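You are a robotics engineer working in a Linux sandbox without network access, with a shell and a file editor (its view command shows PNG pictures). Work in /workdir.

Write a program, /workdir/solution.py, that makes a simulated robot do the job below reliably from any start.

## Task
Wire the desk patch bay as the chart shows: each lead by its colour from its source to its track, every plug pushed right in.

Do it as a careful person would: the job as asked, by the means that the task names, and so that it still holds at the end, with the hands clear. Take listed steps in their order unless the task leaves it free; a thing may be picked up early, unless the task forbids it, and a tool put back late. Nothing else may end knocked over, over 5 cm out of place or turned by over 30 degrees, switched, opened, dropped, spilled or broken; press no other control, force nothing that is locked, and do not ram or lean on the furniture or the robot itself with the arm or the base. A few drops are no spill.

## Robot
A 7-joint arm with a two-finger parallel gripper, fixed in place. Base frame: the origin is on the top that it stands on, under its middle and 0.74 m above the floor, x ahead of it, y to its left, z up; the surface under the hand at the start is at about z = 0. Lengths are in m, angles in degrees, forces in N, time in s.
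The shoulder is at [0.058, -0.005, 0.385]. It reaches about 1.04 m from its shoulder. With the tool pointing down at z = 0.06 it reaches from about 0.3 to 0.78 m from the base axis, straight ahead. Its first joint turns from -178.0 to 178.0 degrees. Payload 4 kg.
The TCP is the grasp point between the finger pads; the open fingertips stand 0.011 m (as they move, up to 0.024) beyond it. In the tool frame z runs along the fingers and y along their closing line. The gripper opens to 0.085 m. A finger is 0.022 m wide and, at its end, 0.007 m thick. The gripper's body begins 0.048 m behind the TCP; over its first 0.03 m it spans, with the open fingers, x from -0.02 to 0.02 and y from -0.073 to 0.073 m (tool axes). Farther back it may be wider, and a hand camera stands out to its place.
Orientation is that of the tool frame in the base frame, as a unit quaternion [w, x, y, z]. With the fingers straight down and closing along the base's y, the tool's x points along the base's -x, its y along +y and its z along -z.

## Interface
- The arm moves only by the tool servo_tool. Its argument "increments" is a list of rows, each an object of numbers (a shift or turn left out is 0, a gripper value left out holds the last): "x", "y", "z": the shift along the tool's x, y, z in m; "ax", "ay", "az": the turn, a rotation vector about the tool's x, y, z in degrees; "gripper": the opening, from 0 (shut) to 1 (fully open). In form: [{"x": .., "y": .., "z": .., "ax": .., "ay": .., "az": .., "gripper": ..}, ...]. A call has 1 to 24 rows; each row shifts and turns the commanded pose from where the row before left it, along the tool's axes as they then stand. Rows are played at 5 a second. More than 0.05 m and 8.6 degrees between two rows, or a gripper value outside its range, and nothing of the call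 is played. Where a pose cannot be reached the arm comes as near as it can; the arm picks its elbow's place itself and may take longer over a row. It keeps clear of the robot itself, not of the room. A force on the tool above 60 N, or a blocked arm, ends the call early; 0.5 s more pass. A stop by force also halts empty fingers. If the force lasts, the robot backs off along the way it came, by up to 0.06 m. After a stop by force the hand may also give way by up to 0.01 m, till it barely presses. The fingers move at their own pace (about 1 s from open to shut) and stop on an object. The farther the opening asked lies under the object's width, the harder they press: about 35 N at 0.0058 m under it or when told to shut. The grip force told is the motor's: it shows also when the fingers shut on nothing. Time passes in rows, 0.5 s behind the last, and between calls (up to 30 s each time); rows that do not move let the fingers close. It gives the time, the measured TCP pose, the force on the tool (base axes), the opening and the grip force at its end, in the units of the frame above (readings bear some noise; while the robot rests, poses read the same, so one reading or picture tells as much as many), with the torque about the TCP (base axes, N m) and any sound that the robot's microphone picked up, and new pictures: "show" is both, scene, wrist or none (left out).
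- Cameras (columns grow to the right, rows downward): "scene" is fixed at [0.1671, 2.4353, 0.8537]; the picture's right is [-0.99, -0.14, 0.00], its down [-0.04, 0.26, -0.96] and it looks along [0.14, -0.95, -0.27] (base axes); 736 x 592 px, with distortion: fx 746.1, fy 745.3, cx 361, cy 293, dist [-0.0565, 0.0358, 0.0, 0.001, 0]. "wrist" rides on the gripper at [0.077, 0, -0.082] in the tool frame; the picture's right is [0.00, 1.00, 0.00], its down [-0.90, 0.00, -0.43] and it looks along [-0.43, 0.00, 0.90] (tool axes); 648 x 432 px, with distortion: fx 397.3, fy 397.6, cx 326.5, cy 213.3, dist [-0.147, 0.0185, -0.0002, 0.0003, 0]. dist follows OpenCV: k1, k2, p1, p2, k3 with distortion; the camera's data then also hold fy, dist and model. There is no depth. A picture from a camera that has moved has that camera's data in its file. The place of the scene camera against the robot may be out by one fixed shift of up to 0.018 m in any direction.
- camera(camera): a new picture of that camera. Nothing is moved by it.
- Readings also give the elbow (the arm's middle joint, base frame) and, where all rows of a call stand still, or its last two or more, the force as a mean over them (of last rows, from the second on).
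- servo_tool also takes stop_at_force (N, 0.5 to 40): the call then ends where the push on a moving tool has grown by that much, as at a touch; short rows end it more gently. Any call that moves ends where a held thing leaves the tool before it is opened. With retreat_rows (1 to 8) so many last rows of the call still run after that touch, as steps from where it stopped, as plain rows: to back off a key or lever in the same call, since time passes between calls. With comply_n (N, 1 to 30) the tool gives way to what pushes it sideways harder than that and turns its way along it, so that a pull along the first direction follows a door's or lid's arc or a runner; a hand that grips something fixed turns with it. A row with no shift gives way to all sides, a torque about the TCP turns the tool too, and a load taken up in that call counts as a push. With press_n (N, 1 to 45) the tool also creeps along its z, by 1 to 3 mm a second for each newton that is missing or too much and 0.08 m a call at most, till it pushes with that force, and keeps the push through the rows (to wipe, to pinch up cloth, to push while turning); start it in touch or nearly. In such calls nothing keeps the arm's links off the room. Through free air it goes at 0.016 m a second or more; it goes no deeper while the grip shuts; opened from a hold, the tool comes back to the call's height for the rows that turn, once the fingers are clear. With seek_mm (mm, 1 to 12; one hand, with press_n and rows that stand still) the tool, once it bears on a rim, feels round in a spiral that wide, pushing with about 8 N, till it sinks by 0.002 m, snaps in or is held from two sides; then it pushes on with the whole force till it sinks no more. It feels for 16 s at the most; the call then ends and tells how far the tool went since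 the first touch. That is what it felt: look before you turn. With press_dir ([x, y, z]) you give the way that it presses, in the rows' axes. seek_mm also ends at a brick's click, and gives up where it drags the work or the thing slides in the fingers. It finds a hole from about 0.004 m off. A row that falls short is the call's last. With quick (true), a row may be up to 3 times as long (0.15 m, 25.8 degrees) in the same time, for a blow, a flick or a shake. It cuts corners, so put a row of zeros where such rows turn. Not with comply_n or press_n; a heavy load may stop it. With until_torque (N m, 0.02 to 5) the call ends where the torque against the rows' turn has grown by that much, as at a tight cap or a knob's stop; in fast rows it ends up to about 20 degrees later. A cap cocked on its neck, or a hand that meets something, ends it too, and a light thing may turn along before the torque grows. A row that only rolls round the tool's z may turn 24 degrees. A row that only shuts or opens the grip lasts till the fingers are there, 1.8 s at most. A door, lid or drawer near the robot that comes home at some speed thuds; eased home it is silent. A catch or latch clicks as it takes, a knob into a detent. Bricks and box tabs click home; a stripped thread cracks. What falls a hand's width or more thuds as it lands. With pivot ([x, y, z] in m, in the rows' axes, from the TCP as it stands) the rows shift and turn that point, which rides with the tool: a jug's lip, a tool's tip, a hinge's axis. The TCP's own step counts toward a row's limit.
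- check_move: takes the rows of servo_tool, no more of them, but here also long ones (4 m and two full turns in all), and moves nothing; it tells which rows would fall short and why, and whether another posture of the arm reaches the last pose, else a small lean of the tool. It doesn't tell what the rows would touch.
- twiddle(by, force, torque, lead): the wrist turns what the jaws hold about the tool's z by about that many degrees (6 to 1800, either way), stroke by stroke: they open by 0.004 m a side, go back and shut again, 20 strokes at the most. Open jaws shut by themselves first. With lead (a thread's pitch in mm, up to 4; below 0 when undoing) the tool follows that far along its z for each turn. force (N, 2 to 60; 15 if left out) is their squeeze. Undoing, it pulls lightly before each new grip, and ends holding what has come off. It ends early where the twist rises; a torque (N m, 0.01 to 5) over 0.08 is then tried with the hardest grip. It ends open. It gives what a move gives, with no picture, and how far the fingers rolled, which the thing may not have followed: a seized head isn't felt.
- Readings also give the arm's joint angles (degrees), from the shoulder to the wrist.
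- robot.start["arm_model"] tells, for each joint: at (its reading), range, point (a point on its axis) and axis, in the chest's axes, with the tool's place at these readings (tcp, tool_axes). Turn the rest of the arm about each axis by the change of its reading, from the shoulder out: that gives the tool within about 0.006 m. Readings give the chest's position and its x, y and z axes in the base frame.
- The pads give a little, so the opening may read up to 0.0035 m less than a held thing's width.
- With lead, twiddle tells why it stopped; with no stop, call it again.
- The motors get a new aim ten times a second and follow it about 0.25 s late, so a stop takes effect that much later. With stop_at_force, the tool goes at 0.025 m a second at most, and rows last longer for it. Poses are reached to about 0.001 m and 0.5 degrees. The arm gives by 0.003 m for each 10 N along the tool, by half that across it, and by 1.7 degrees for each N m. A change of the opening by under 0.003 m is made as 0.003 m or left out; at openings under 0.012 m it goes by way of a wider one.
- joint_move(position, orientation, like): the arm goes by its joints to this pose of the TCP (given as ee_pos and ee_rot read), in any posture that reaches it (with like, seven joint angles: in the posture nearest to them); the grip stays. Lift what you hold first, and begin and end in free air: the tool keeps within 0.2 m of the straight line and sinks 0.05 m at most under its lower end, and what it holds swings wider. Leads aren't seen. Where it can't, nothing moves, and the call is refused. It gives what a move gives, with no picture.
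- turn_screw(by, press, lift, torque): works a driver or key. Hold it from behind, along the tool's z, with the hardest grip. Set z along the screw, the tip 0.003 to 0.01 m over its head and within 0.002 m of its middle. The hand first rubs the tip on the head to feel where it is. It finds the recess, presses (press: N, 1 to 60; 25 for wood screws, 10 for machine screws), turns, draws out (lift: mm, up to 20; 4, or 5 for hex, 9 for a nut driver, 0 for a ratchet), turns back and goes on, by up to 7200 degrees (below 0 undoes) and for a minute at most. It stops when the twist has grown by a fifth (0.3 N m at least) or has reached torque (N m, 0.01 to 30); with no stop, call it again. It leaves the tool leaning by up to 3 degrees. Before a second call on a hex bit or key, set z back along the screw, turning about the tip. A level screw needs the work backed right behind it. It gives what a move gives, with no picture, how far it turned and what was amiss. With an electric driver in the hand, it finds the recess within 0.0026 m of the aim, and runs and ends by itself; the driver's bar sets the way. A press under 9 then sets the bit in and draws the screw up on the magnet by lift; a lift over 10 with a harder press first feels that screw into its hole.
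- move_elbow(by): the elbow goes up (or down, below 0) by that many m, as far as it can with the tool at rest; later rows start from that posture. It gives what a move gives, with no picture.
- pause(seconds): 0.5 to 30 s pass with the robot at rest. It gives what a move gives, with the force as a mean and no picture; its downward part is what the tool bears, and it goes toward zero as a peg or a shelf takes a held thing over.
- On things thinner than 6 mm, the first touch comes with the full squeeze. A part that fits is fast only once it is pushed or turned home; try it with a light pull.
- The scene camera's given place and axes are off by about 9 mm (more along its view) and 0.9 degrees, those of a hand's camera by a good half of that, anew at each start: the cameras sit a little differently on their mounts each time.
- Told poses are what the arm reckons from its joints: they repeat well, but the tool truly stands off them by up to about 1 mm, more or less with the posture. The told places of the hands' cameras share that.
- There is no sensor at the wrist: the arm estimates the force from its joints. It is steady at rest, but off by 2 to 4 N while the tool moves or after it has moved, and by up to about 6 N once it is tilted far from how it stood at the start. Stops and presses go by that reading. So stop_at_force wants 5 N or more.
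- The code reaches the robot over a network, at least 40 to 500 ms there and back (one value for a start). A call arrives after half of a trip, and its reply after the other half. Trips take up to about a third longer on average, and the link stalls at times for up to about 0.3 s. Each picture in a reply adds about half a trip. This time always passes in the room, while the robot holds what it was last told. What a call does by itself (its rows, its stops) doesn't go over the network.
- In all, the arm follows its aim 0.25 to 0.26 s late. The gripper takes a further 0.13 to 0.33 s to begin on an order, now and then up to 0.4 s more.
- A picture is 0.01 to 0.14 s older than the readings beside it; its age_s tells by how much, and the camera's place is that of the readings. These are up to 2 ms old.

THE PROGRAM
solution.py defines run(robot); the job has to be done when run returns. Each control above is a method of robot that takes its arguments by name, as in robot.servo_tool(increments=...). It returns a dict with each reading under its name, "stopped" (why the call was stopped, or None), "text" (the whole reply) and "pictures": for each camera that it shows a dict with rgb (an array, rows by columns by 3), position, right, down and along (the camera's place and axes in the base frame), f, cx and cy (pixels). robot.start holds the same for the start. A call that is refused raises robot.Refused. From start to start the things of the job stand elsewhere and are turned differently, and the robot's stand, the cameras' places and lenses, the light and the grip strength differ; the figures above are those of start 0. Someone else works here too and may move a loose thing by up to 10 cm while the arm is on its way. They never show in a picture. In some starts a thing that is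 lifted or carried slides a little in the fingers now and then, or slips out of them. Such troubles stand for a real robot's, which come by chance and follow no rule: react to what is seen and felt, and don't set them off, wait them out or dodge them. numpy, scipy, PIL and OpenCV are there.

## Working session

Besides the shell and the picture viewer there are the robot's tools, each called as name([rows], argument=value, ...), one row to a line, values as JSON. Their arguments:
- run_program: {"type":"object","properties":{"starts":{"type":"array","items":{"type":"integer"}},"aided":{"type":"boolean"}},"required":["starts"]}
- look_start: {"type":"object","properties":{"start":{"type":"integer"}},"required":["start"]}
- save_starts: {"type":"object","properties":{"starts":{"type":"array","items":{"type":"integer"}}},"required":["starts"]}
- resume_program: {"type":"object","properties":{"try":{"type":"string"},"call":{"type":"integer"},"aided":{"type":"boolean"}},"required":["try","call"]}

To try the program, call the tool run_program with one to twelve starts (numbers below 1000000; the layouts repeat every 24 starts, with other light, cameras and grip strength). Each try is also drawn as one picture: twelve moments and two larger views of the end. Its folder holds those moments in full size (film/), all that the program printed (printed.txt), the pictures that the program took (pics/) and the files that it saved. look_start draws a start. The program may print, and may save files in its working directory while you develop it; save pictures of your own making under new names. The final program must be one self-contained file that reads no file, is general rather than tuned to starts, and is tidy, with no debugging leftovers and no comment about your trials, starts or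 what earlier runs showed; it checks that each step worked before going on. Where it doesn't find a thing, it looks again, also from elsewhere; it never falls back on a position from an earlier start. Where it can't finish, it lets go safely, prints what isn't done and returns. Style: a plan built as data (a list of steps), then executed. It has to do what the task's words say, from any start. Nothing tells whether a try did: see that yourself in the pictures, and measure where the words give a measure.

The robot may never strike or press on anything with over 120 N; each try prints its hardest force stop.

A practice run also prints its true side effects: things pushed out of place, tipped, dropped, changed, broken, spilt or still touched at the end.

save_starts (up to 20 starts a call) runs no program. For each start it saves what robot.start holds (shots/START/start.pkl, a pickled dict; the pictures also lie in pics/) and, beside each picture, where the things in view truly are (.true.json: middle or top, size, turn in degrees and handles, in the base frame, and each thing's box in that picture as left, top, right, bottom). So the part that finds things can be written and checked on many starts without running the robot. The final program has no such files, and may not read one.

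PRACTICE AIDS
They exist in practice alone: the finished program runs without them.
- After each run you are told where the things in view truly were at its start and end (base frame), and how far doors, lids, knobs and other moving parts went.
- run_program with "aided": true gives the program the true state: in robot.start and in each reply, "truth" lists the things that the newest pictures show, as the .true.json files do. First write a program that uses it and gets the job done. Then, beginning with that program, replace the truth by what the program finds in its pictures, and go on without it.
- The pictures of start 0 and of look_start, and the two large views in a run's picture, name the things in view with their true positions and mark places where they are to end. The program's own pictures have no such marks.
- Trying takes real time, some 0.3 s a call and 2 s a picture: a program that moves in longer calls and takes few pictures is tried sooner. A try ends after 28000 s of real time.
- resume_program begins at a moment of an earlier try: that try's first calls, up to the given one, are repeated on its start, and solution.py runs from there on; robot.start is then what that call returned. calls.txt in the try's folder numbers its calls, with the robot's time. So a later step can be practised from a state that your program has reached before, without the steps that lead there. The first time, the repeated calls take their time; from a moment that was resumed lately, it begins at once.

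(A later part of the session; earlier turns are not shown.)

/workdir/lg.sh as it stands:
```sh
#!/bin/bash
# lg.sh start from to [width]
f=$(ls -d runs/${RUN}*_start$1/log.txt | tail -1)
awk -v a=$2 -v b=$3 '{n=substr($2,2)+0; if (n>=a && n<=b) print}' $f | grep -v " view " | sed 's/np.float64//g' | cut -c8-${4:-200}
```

```bash
cd /workdir; for s in 2 8 13 6; do echo == $s; ./lg.sh $s 0 999 200 | grep -v "^#[0-9]* [>b]"; done
```

```text
== 2
#36 PLAN blue 250 1.3471971739539854 13
#43 joint_move True [ -68.   24.  -41.   73. -165.  -88.  108.] [ -58.4   20.8  -24.    74.  -171.4  -86.7  114.1]
#49 at grip [ 32.6  74.9  44.3 128.6 -97.7  -4.6 -10.1] spare 81.4744448313914
#53 follow True [ 7.6 65.2  1.7 56.4 17.7 84.3 33.2]
#53 PLAN green 280 2.414485634292227 11
#59 at grip [  -0.4   63.3   21.4   91.3   -1.9   63.8 -151.3] spare 25.844454772989536
#62 follow True [-73.   60.5 -39.8 103.7 -16.9  28.2 -69.7]
#62 PLAN yellow 245 1.8923600711351993 12
#68 joint_move True [ -68.   24.  -41.   73. -165.  -88.  111.] [ -75.1   27.8  -55.3   73.1 -157.6  -90.   105.4]
#73 at grip [ -8.2  67.2 -16.1 133.  -80.9 -66.4 -20.7] spare 0.0
#87 follow True [ -10.5   72.6  -57.9   72.2 -121.2  -98.6  175.5]
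#87 PLAN white 280 2.005273203419965 11
#97 fell short [ -14.3   57.8  -76.2   67.7 -122.6 -117.8  175.1]
#105 joint_move False [ -43.   20.   -0.   73.    0.   86. -139.] [ -81.3   40.4  -81.4   71.8 -139.7  -98.     7.5]
#109 joint_move True [ -43.   20.   -0.   73.    0.   86. -139.] [ -35.6   20.3   11.1   73.3   -3.6   86.8 -135.6]
#113 at grip [ -12.3   68.8   11.8   70.1    8.5   76.9 -153.7] spare 22.365274175129997
#116 follow True [-72.4  64.3 -43.2  93.9  -6.4  33.7 -79.9]
#116 PLAN yellow 265 2.0923788272611734 11
#122 joint_move True [ -68.   24.  -41.   73. -165.  -88.   92.] [ -79.    32.2  -66.9   72.8 -150.3  -93.    80.2]
#128 at grip [  11.7   63.7    4.5  130.2 -109.8  -39.8  -15.3] spare 46.989973069073955
#132 follow True [22.7 59.4 16.4 73.1  3.8 75.8 33. ]
== 8
#35 PLAN green 250 1.43414358853712 12
#42 joint_move True [  68.   24.   41.   73.  165.  -88. -107.] [  75.3   27.1   55.6   73.5  157.6  -90.4 -100.2]
#47 at grip [ -4.8  64.6   0.6 131.8  87.8 -48.9  21.4] spare 67.7217450148275
#50 follow True [-14.   62.8  -9.2  63.5 -10.7  80.2 -32.7]
#50 PLAN blue 280 2.437258644775956 11
#57 at grip [ -0.4  62.  -17.4  97.5   0.7  59.3 156.1] spare 21.17723263346457
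#62 follow True [ 71.7  54.2  34.8 114.6  36.6  24.6  51.4]
#62 PLAN white 245 2.228970726324391 11
#68 joint_move True [  68.   24.   41.   73.  165.  -88. -110.] [  74.6   26.6   53.8   73.5  158.9  -90.  -104. ]
#73 at grip [-12.1  66.6   0.4 137.3  83.2 -48.7  31.7] spare 61.34576980636355
#76 follow True [-25.   58.1 -13.3  77.1  -4.7  74.  -27.7]
#76 PLAN yellow 280 2.0274617925298575 11
#83 at grip [  8.4  66.6 -14.4  79.   -4.9  71.2 154.4] spare 22.250264695938142
#86 follow True [ 75.3  59.8  44.  105.3  10.4  27.2  77.3]
#86 PLAN white 265 2.2759566190761102 11
#92 joint_move True [ 68.  24.  41.  73. 165. -88. -90.] [ 76.3  27.9  57.6  73.2 156.7 -91.2 -83.1]
#98 at grip [-21.6  65.5  -7.5 133.2 116.4 -33.7  17. ] spare 42.85082635551845
#102 follow True [-22.7  57.4  -8.7  77.3  -8.1  74.2 -24.8]
== 13
#38 PLAN green 250 1.3670687283498892 13
#43 joint_move True [ 46.  13.  -0. 111. 127. -73. -60.] [ 33.9  13.3 -14.1 111.  129.4 -70.1 -62.3]
#46 at grip [ 34.   66.5 -17.9 128.7  82.2 -33.   20.8] spare 85.47440762683445
#50 follow True [ 38.1  64.2  -2.1  59.6 -18.1  82.4 -33.5]
#50 PLAN blue 280 2.3471202112638307 11
#57 at grip [ 50.6  62.9 -15.1  91.9  -4.7  62.2 155.9] spare 21.30614338712948
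#62 follow True [109.4  53.2  22.  104.9  43.1  36.7  46.7]
#62 PLAN white 245 1.7915175364654794 11
#67 joint_move True [ 40.  13.   0. 111. 127. -73. -59.] [ 45.6  12.9   7.3 111.5 126.4 -74.9 -58. ]
#68 joint_move True [ 40.  13.   0. 111. 127. -73. -59.] [ 45.8  12.7   7.1 111.5 126.4 -74.8 -58.2]
#69 joint_move True [ 40.  13.   0. 111. 127. -73. -59.] [ 45.7  12.7   7.2 111.3 126.5 -75.  -58.3]
#70 joint_move True [ 40.  13.   0. 111. 127. -73. -59.] [ 45.5  12.6   7.2 112.  126.2 -74.7 -57.3]
#70 travel failed Pose([0.093 0.334 0.109] z[-0.56  0.53 -0.64])
#70 PLAN yellow 280 1.9505015602044633 11
#71 check: would fall short: row 16, 17 (row 16: the arm would meet the robot's body; short by 0.013 m and 12.0 degrees; 
#72 check: would fall short: row 16, 17 (row 16: the arm would meet the robot's body; short by 0.013 m and 11.0 degrees; 
#73 check: would fall short: row 16, 17 (row 16: the arm would meet the robot's body; short by 0.009 m and 8.0 degrees; a
#77 joint_move True [ 76.  21. -22.  73.   8.  87. 130.] [ 59.2  28.5 -53.8  71.9  22.7  90.7 117.5]
#83 at grip [ 57.6  69.2 -14.2  70.9  -7.2  75.4 151.6] spare 24.84756038826015
#86 follow True [108.7  56.3  23.3  95.1  35.8  40.9  55.2]
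#86 no plan
== 6
#38 PLAN green 250 1.3362818241686303 13
#44 joint_move False [-22.  13.   0. 111. 119. -58. -70.] [-74.6  52.  -97.4 109.7  29.7  36.9  28.8]
#46 joint_move False [-22.  13.   0. 111. 119. -58. -70.] [ -73.9   55.3 -101.1  110.    38.    39.3   20.8]
#49 joint_move False [-22.  13.   0. 111. 119. -58. -70.] [ -72.5   59.4 -104.5  110.1   45.1   42.4   14.8]
#52 joint_move False [-22.  13.   0. 111. 119. -58. -70.] [ -71.6   62.  -106.9  110.4   49.5   44.5   11.1]
#52 travel failed Pose([0.514 0.06  0.109] z[ 0.47  0.6  -0.64])
#52 PLAN blue 280 2.148134689127232 11
#58 at grip [-23.4  65.6 -11.   81.1 -15.2  66.7 151.2] spare 25.66760476436272
#61 follow True [36.1 65.5 42.7 83.2  4.  48.8 75.5]
#61 PLAN white 245 1.8320817383688701 13
#66 at grip [-66.2  93.9 -61.1 129.9 -31.4 -28.2 132.7] spare 126.20763621099488
#70 follow True [-32.4  57.5  24.7  80.5 -40.8  77.9 -18. ]
#70 PLAN yellow 280 1.7678850407998508 11
#75 at grip [-24.6  77.  -25.6  54.2  -1.8  81.5 137. ] spare 26.72868114290023
#79 follow True [31.4 68.6 40.8 71.   4.8 55.8 76.1]
#79 PLAN white 265 2.155014398780627 13
#85 joint_move True [  34.   24.   41.   73.  165.  -88. -110.] [  45.2   28.8   62.7   73.8  154.6  -91.5 -101.4]
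#91 at grip [-38.6  65.6 -14.1 129.3  83.3 -36.8  20. ] spare 83.30018854757525
#95 follow True [-42.9  56.2   5.5  79.5 -27.5  71.6 -27.7]
```

```bash
cd /workdir && wc -l src/*.py && cat src/a_geom.py src/b_arm.py
```

```text
   219 src/a_geom.py
   292 src/b_arm.py
   136 src/c_bay.py
    58 src/d_chart.py
   313 src/e_sight.py
   245 src/g_room.py
   427 src/h_plan.py
   574 src/i_job.py
  2264 total
"""Wires the desk patch bay as its chart shows, with the hand camera alone."""
import contextlib
import itertools
from collections import namedtuple
from functools import partial

import cv2
import numpy as np
from scipy import ndimage
from scipy.optimize import least_squares, linear_sum_assignment
from scipy.spatial import cKDTree
from scipy.spatial.transform import Rotation

UP = np.array([0.0, 0.0, 1.0])


# ---------------------------------------------------------------- geometry

def unit(v):
    v = np.asarray(v, float)
    return v / np.maximum(np.linalg.norm(v, axis=-1, keepdims=True), 1e-12)


def flat(v):
    return np.asarray(v, float) * [1.0, 1.0, 0.0]


def heading(degrees):
    a = np.radians(degrees)
    return np.stack([np.cos(a), np.sin(a), np.zeros_like(a)], -1)


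def bearing(v):
    return np.degrees(np.arctan2(v[..., 1], v[..., 0]))


def wrap(degrees):
    return (degrees + 180.0) % 360.0 - 180.0


def ramp(x, low, high):
    return np.clip((x - low) / (high - low), 0.0, 1.0)


def between(a, b):
    return np.degrees(np.arccos(np.clip(np.sum(unit(a) * unit(b), -1), -1.0, 1.0)))


def turn(axis, degrees):
    return Rotation.from_rotvec(unit(axis) * np.radians(degrees)).as_matrix()


def axes(z, x_hint):
    """Rotation matrices with the given z and with x as near to x_hint as it can be."""
    z = unit(z)
    x = unit(x_hint - z * np.sum(z * x_hint, -1, keepdims=True))
    z = np.broadcast_to(z, x.shape)
    return np.stack([x, np.cross(z, x), z], -1)


class Pose:
    """A place p and axes R (as columns) in the base frame."""

    def __init__(self, p, R):
        self.p, self.R = np.asarray(p, float), np.asarray(R, float)

    def __matmul__(self, other):
        return Pose(self.p + self.R @ other.p, self.R @ other.R)

    def __add__(self, shift):
        return Pose(self.p + shift, self.R)

    def inverse(self):
        return Pose(-self.R.T @ self.p, self.R.T)

    def out(self, points):
        return np.asarray(points, float) @ self.R.T + self.p

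    def into(self, points):
        return (np.asarray(points, float) - self.p) @ self.R

    def angle_to(self, other):
        return np.degrees(np.arccos(np.clip((np.sum(self.R * other.R) - 1) / 2, -1.0, 1.0)))

    def toward(self, other, step, angle):
        """Evenly spaced poses from here (left out) to other, at most step and angle apart."""
        count = int(max(1, np.ceil(np.linalg.norm(other.p - self.p) / step),
                        np.ceil(self.angle_to(other) / angle)))
        parts = np.arange(1, count + 1)[:, None] / count
        spins = Rotation.from_rotvec(parts * Rotation.from_matrix(self.R.T @ other.R).as_rotvec())
        return [Pose(self.p + t * (other.p - self.p), self.R @ r)
                for t, r in zip(parts, spins.as_matrix())]


def along_path(poses, step, angle):
    """The poses of a path, its first included, filled in to the given spacing."""
    return [poses[0]] + [p for a, b in zip(poses, poses[1:]) for p in a.toward(b, step, angle)]


def stacked(poses):
    return np.array([q.p for q in poses]), np.array([q.R for q in poses])


class Box:
    def __init__(self, low, high, pose=None):
        low, high = np.array(low, float), np.array(high, float)
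        self.middle, self.half = (low + high) / 2, np.abs(high - low) / 2
        self.pose = pose or Pose(np.zeros(3), np.eye(3))

    def distance(self, points):
        over = np.abs(self.pose.into(points) - self.middle) - self.half
        return np.linalg.norm(np.maximum(over, 0), axis=-1) + np.minimum(over.max(-1), 0)

    def edges(self, spacing):
        """Points along the twelve edges."""
        ticks = [np.linspace(-1, 1, int(np.ceil(2 * h / spacing)) + 1) for h in self.half]
        grid = np.array(list(itertools.product(*ticks)))
        grid = grid[(np.abs(grid) == 1).sum(1) >= 2]
        return self.pose.out(self.middle + grid * self.half)

    def hides(self, eye, points):
        """Whether the box lies on the way from eye to each of the points."""
        start = self.pose.into(eye) - self.middle
        way = self.pose.into(points) - self.middle - start
        way = np.where(np.abs(way) < 1e-9, 1e-9, way)
        a, b = (-self.half - start) / way, (self.half - start) / way
        near, far = np.minimum(a, b).max(-1), np.maximum(a, b).min(-1)
        return (near < far) & (far > 0) & (near < 1)


# ---------------------------------------------------------------- pictures

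class Lens:
    """The hand camera: its optics, and how it truly sits against its told place."""

    def __init__(self, picture, tool):
        self.focal = np.array([picture["f"], picture.get("fy", picture["f"])], float)
        self.centre = np.array([picture["cx"], picture["cy"]], float)
        self.dist = np.array(picture.get("dist", np.zeros(5)), float)
        self.size = np.array(picture["rgb"].shape[1::-1])
        self.told_mount = tool.inverse() @ self.told(picture)
        self.error = Pose(np.zeros(3), np.eye(3))

    @staticmethod
    def told(picture):
        R = np.column_stack([picture["right"], picture["down"], picture["along"]])
        return Pose(picture["position"], Rotation.from_matrix(R).as_matrix())

    @property
    def mount(self):
        return self.told_mount @ self.error

    def pixels(self, points):
        """Pixels of points in the camera's frame; those behind or far aside land off the picture."""
        depth = np.maximum(points[..., 2], 1e-4)
        x, y = points[..., 0] / depth, points[..., 1] / depth
        r2 = x * x + y * y
        k1, k2, p1, p2, k3 = self.dist
        gain = 1 + r2 * (k1 + r2 * (k2 + r2 * k3))
        bent = np.stack([x * gain + 2 * p1 * x * y + p2 * (r2 + 2 * x * x),
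                         y * gain + p1 * (r2 + 2 * y * y) + 2 * p2 * x * y], -1)
        return np.where(r2[..., None] < 3.0, bent * self.focal + self.centre, -1e3)

    def rays(self, pixels):
        """Directions in the camera's frame, scaled to a depth of one."""
        pixels = np.asarray(pixels, float)
        matrix = np.diag([*self.focal, 1.0])
        matrix[:2, 2] = self.centre
        xy = cv2.undistortPointsIter(pixels.reshape(-1, 1, 2), matrix, self.dist, None, None,
                                     (cv2.TERM_CRITERIA_COUNT, 20, 0)).reshape(pixels.shape)
        return np.concatenate([xy, np.ones_like(xy[..., :1])], -1)

    def holds(self, pixels, border=0):
        return np.all((pixels >= border) & (pixels <= self.size - 1 - border), -1)


def sample(image, pixels):
    """The image's values at any array of pixels, interpolated."""
    pixels = np.asarray(pixels, np.float32)
    rows = pixels.reshape(-1, pixels.shape[-2] if pixels.ndim > 2 else 1, 2)
    parts = [cv2.remap(image, rows[i:i + 30000], None, cv2.INTER_LINEAR)
             for i in range(0, len(rows), 30000)]
    return np.concatenate(parts).reshape(pixels.shape[:-1] + image.shape[2:])


class View:
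    """One picture of the hand camera."""

    def __init__(self, lens, picture, tool, gap):
        self.lens, self.tool, self.gap = lens, tool, gap
        self.told = lens.told(picture)
        self.image = np.array(picture["rgb"], np.uint8)
        self.grey = self.rgb.mean(2)
        self.layers = {}

    @property
    def rgb(self):
        return self.image.astype(np.float32)

    @property
    def camera(self):
        return self.told @ self.lens.error

    def pixels(self, points):
        return self.lens.pixels(self.camera.into(points))

    def rays(self, pixels):
        return self.lens.rays(pixels) @ self.camera.R.T

    def on_level(self, pixels, z):
        eye, rays = self.camera.p, self.rays(pixels)
        return eye + rays * (z - eye[2]) / np.minimum(rays[..., 2:], -1e-3)


def level_grid(frame, xs, ys, z=0.0):
    """A grid of points in a frame's x-y plane, with rows along y."""
    x, y = np.meshgrid(xs, ys)
    return frame.out(np.stack([x, y, np.full_like(x, z)], -1))


# ---------------------------------------------------------------- the robot

FULL_GAP = 0.085
PAD_HALF = 0.011
PAD_END = 0.025
# Degrees that the wrist's joints should keep from their ends.
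COMFORT = 10.0
# The robot's own mast, and what lies behind it, from the foot of its chest.
MAST = (-0.4, 0.0, 0.0), (-0.055, 0.188, 1.0)


class Halted(Exception):
    """A step did not work; it may be tried again."""


def hand_boxes(gap):
    """The hand's shape in the tool frame at an opening, the two pads first."""
    g = gap / 2
    end = PAD_END - 0.057 * (1 - np.sqrt(1 - ((g - 0.006) / 0.057) ** 2))
    back = end - PAD_END
    sides = [((-PAD_HALF, g, end - 0.037), (PAD_HALF, g + 0.007, end)),
             ((-0.009, g + 0.007, end - 0.04), (0.009, g + 0.013, end - 0.006)),
             ((-0.015, g, back - 0.036), (0.015, g + 0.031, back - 0.013)),
             ((-0.019, g, -0.078), (0.019, 0.062 + g / 4, back - 0.036))]
    boxes = [Box(np.multiply(low, (1, s, 1)), np.multiply(high, (1, s, 1)))
             for low, high in sides for s in (1, -1)]
    camera = Pose((0.08, 0, -0.092), turn((0, 1, 0), -25.5))
    return boxes + [Box((-0.019, -0.043, -0.1), (0.019, 0.043, -0.048)),
                    Box((-0.056, -0.018, -0.121), (-0.03, 0.018, -0.082)),
                    Box((-0.016, -0.022, -0.021), (0.016, 0.022, 0.019), camera),
                    Box((-0.06, -0.008, -0.005), (0, 0.008, 0.005), camera),
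                    Box((0.03, -0.05, -0.166), (0.079, 0.05, -0.141)),
                    Box((-0.038, -0.026, -0.26), (0.038, 0.026, -0.1)),
                    Box((-0.026, -0.038, -0.26), (0.026, 0.038, -0.1)),
                    Box((-0.046, -0.046, -0.355), (0.046, 0.046, -0.26))]


class Joints:
    """A close model of the arm: a ball joint, an elbow and another ball joint."""

    SWIVELS = np.arange(-60.0, 61.0, 10.0)

    def __init__(self, start):
        model = start["arm_model"]
        points = np.array(model["point"]) + start["chest position"]
        tcp = np.array(model["tcp"]) + start["chest position"]
        self.shoulder = np.append(points[0, :2], points[1, 2])
        self.upper, self.lower, self.hand = (
            np.linalg.norm(a - b) for a, b in
            ((points[3], points[1]), (points[5], points[3]), (tcp, points[5])))
        self.low, self.high = np.array(model["range"], float).T
        self.at, self.axes, self.points = np.array(model["at"], float), unit(model["axis"]), points
        self.tool = Pose(tcp, np.transpose(model["tool_axes"]))
        self.twists = np.zeros((7, 4, 4))
        self.twists[:, :3, :3] = np.cross(np.eye(3), self.axes[:, None])
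        self.twists[:, :3, 3] = np.cross(points, self.axes)
        self.mast = Box(*MAST, Pose(flat(start["chest position"]), np.eye(3)))

    def slack(self, q):
        return np.minimum(q - self.low, self.high - q)

    def line(self, first, last, step):
        """Postures from one to another, at most step degrees apart."""
        count = int(np.abs(last - first).max() // step) + 2
        return np.clip(np.linspace(first, last, count), self.low + 1, self.high - 1)

    def chain(self, q):
        """At these joint angles: the tool's pose, the elbow's place, and how each joint moves them."""
        turns = np.radians(q - self.at)[:, None, None]
        links = np.eye(4) + np.sin(turns) * self.twists + (1 - np.cos(turns)) * (self.twists @ self.twists)
        links = np.array(list(itertools.accumulate(links, np.matmul)))
        p, R = links[:, :3, 3], links[:, :3, :3]
        tool = Pose(p[-1], R[-1]) @ self.tool
        ways, points = (R @ self.axes[..., None])[..., 0], (R @ self.points[..., None])[..., 0] + p
        spins = R @ self.twists[:, :3, :3] @ R.transpose(0, 2, 1)
        moves = spins @ np.stack([tool.p - points, points[3] - points], -1)
        return tool, points[3], np.hstack([moves[..., 0] / self.hand, ways]).T, moves[:, 2, 1] * (np.arange(7) < 3)

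    def step(self, q, pose, urge=0.0):
        """Joint angles nearer to a pose, clear of their ends, and by urge with a higher elbow."""
        tool, _, effect, lift = self.chain(q)
        miss = np.append((pose.p - tool.p) / self.hand, cv2.Rodrigues(pose.R @ tool.R.T)[0])
        inverse = np.linalg.solve(effect @ effect.T + 1e-3 * np.eye(6), effect).T
        ends = np.sign((self.low + self.high) / 2 - q) * np.maximum(30 - self.slack(q), 0)
        drift = ends * (0.1 + urge / 2) + lift * urge * 120
        return q + np.degrees(inverse @ miss) + drift - inverse @ (effect @ drift), np.linalg.norm(miss)

    def relaxed(self, q):
        """The posture with the elbow raised if it has sunk to one side, and by how much."""
        pose, elbow, *_ = self.chain(q)
        better = q
        for _ in range(15):
            better = self.step(better, pose, 1.0)[0]
        gain = self.chain(better)[1][2] - elbow[2]
        return (better, gain) if gain > 0.015 else (q, 0.0)

    def leg(self, q, poses):
        """How many steps of a path may be made before the posture is seen to again."""
        motion = np.cumsum([a.angle_to(b) + 150 * np.linalg.norm(a.p - b.p)
                            for a, b in zip(poses, poses[1:])])
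        return int(np.clip(np.sum(motion < min(self.slack(q)[[4, 6]].min() + 20, 110)), 3, 24))

    def track(self, q, path):
        """How many degrees the wrist has to spare as the joints follow a path from a posture; 0 if they can't."""
        poses, spare = along_path(path, 0.03, 7), 180.0
        while len(poses) > 1:
            q = self.relaxed(q)[0]
            count = self.leg(q, poses)
            for pose in poses[1:count + 1]:
                q, miss = self.step(self.step(q, pose)[0], pose)
                if miss > 0.04 or self.slack(q).min() < 3 or q[3] < 19:
                    return 0.0
                spare = min(spare, *self.slack(q)[[4, 6]])
            poses = poses[count:]
        return spare

    def solve(self, p, R):
        """Joint angles by pose, elbow swivel and wrist flip; the reach to spare; the room to the mast."""
        span = p - self.hand * R[:, :, 2] - self.shoulder
        length = np.linalg.norm(span, axis=1)
        spare = self.upper + self.lower - length
        line = unit(span)
        length = np.clip(length, self.upper - self.lower + 1e-3, self.upper + self.lower - 1e-4)
        ahead = (self.upper ** 2 - self.lower ** 2 + length ** 2) / (2 * length)
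        above = unit(UP - line * line[:, 2:])
        swivel = np.radians(self.SWIVELS)[None, :, None]
        aside = above[:, None] * np.cos(swivel) + np.cross(line, above)[:, None] * np.sin(swivel)
        elbow = (line * ahead[:, None])[:, None] + aside * np.sqrt(
            self.upper ** 2 - ahead ** 2)[:, None, None]
        upper, lower = unit(elbow), unit((line * length[:, None])[:, None] - elbow)
        hinge = unit(np.cross(upper, lower))
        lean = np.where(np.sum(flat(upper) * np.cross(hinge, UP), -1) < 0, -1.0, 1.0)
        q1 = bearing(upper * lean[..., None])
        q2 = lean * between(upper, UP)
        pivot = heading(q1 + 90)
        q3 = np.degrees(np.arctan2(np.sum(np.cross(hinge, pivot) * upper, -1),
                                   np.sum(hinge * pivot, -1)))
        forearm = np.stack([np.cross(hinge, lower), hinge, lower], -2)
        wrist = forearm @ (R * [-1.0, -1.0, 1.0])[:, None]
        q5 = -np.degrees(np.arctan2(wrist[..., 1, 2], wrist[..., 0, 2]))
        q6 = np.degrees(np.arccos(np.clip(wrist[..., 2, 2], -1, 1)))
        q7 = -np.degrees(np.arctan2(wrist[..., 2, 1], -wrist[..., 2, 0]))
        arm = [q1, q2, q3, between(upper, lower)]
        links = self.shoulder + elbow + np.multiply.outer((0.0, 0.1, 0.2, 0.3), lower)
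        room = (self.mast.distance(links) - 0.055 - 0.04 * ramp(links[..., 2], 0.68, 0.74)).min(0)
        return np.stack([np.stack(arm + [q5, q6, q7], -1),
                         np.stack(arm + [wrap(q5 + 180), -q6, wrap(q7 + 180)], -1)], 2), spare, room

    def ease(self, p, R):
        """How comfortably each pose is reached, in degrees to spare; below zero it is not."""
        q, spare, room = self.solve(p, R)
        slack = np.minimum(self.slack(q)[..., 0, [1, 3, 5]].min(-1), 3 + 1000 * room)
        slack = (slack - np.maximum(np.abs(self.SWIVELS) - 30, 0) / 3).max(1)
        return np.min([slack - 3, (spare - 0.012) * 1000, self.forward(q) - 6], 0)

    def forward(self, q):
        """By pose: how far the upper arm leans toward the hand. Past upright the shoulder winds up."""
        return q[:, len(self.SWIVELS) // 2, 0, 1]

    def costs(self, p, R):
        """The joint angles and their cost, by pose, swivel and flip; 100 or more is out of reach."""
        q, spare, room = self.solve(p, R)
        slack = self.slack(q)
        stretch = (np.maximum(1 - spare / 0.06, 0) ** 2 + np.maximum(1.5 - self.forward(q) / 12, 0) ** 2
                   + 100.0 * ((spare < 0.012) | (self.forward(q) < 3)))
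        return q, (np.sum(np.maximum(1 - slack / [40, 20, 40, 15, 60, 20, 60], 0) ** 2, -1)
                   + ((self.SWIVELS / 60) ** 2 + stretch[:, None] + 1.5 * ramp(room, 0.03, 0.0)
                      + 100.0 * (room < 0))[..., None]
                   + np.maximum(1 - np.abs(q[..., 5]) / 20, 0) ** 2 + 100.0 * (slack.min(-1) < 3))

    def strain(self, p, R, flipped=None):
        """By pose: the cost of its best posture, with a little more for a flip of the wrist."""
        cost = self.costs(p, R)[1].min(1)
        if flipped is not None:
            cost[:, int(not flipped)] += 1.0
        return cost.min(1)

    def postures(self, path, margin):
        """Yields postures at a path's first pose, the elbow well up, from which the joints can follow it."""
        q, cost = (part[0] for part in self.costs(*stacked(path[:1])))
        cost = cost + [0.0, 1.0] + (self.SWIVELS[:, None] / 15) ** 2
        for flip in np.argsort(cost.min(0)):
            best = cost[:, flip].argmin()
            if cost[best, flip] < 100 and self.track(q[best, flip], path) > margin:
                yield q[best, flip]

    def manage(self, path, margin=0.0):
        return next(self.postures(path, margin), None) is not None

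    def bent_over(self, pose):
        """Two poses at the same place: with the wrist straight, and with it bent the other way."""
        straight = pose.R[:, 2]
        for _ in range(5):
            q = self.solve(pose.p[None], axes(straight, pose.R[:, 0])[None])[0][0, len(self.SWIVELS) // 2, 0]
            straight = unit(straight + self.chain(q * (np.arange(7) < 5))[0].R[:, 2])
        axis, degrees = np.cross(pose.R[:, 2], straight), between(pose.R[:, 2], straight)
        return [Pose(pose.p, turn(axis, degrees + more) @ pose.R) for more in (0, 20)]


class Arm:
    """Moves the tool by poses in the base frame, and takes the hand camera's pictures."""

    def __init__(self, robot):
        self.robot = robot
        self.note(robot.start)
        self.joints = Joints(robot.start)
        self.lens = Lens(robot.start["pictures"]["wrist"], self.pose)

    def note(self, reply):
        w, x, y, z = reply["ee_rot"]
        self.pose = Pose(reply["ee_pos"], Rotation.from_quat([x, y, z, w]).as_matrix())
        self.gap = reply["finger_gap"]
        self.force = np.array(reply["wrist_force"], float)
        self.angles = np.array(reply["joint angles"], float)
        return reply

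    @staticmethod
    def rows(poses):
        rows = []
        for a, b in zip(poses, poses[1:]):
            step = a.inverse() @ b
            values = [*step.p, *Rotation.from_matrix(step.R).as_rotvec(degrees=True)]
            rows.append(dict(zip(("x", "y", "z", "ax", "ay", "az"), map(float, values))))
        return rows

    def servo(self, rows, **options):
        return self.note(self.robot.servo_tool(increments=rows, **options))

    def play(self, rows):
        stopped = self.servo(rows)["stopped"]
        if stopped:
            raise Halted(f"a move was stopped: {stopped}")

    def follow(self, path, step=0.04, angle=8.0):
        """Goes through the poses with the elbow kept up; False if the arm falls short of them."""
        poses = along_path([self.pose, *path], step, angle)
        far, misses = len(poses) > 8, 0
        while len(poses) > 1 and misses < 3:
            rise = self.joints.relaxed(self.angles)[1] if far else 0.0
            if rise:
                self.note(self.robot.move_elbow(by=float(rise)))
            count = self.joints.leg(self.angles, poses)
            leg = poses[:count + 1]
            self.play(self.rows(leg))
            apart = [np.linalg.norm(self.pose.p - pose.p) / 0.015 + self.pose.angle_to(pose) / 5 for pose in leg]
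            if apart[-1] < 1.5:
                poses = poses[count:]
            else:
                misses += 1
                poses = along_path([self.pose, *poses[min(np.argmin(apart) + 1, len(poses) - 1):]], step, angle)
        return misses < 3

    def move(self, path, **options):
        if not self.follow(path, **options):
            raise Halted("the arm fell short of its way")

    def shift(self, by, step=0.01, **options):
        """Shifts the commanded pose, which under load is not the measured one."""
        return self.servo(self.rows(along_path([self.pose, self.pose + by], step, 8))[:24], **options)

    def can_follow(self, path, margin=0.0):
        if self.joints.track(self.angles, [self.pose, *path]) <= margin:
            return False
        poses = along_path([self.pose, *path], 0.5, 90)
        while len(poses) > 25:
            detours = [a.angle_to(b) + 200 * np.linalg.norm(a.p - b.p) for a, b in zip(poses, poses[2:])]
            del poses[1 + int(np.argmin(detours))]
        return "robot's body" not in self.robot.check_move(increments=self.rows(poses))["text"]

    def swing(self, posture):
        """Leads the tool the way that it takes when each joint turns evenly to a posture."""
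        joints = self.joints
        for stop in joints.line(self.angles, posture, 50)[1:]:
            way = [joints.chain(q)[0] for q in joints.line(self.angles, stop, 7)[1:]]
            rows = self.rows(along_path([self.pose, *way], 0.045, 8))
            for first in range(0, len(rows), 24):
                self.play(rows[first:first + 24])
        return np.abs(self.angles - posture).max() < 45

    def open_to(self, gap):
        return self.servo([{"gripper": float(np.clip(gap / FULL_GAP, 0, 1))}])

    def look(self, wait=1):
        reply = self.servo([{"x": 0.0}] * wait, show="wrist")
        return View(self.lens, reply["pictures"]["wrist"], self.pose, self.gap)

    def aimed(self, eye, target, up):
        """The tool's pose that puts the camera at eye, on target, with up at the picture's top."""
        down, left, along = axes(np.subtract(target, eye), -np.asarray(up, float)).T
        return Pose(eye, np.column_stack([-left, down, along])) @ self.lens.mount.inverse()
```

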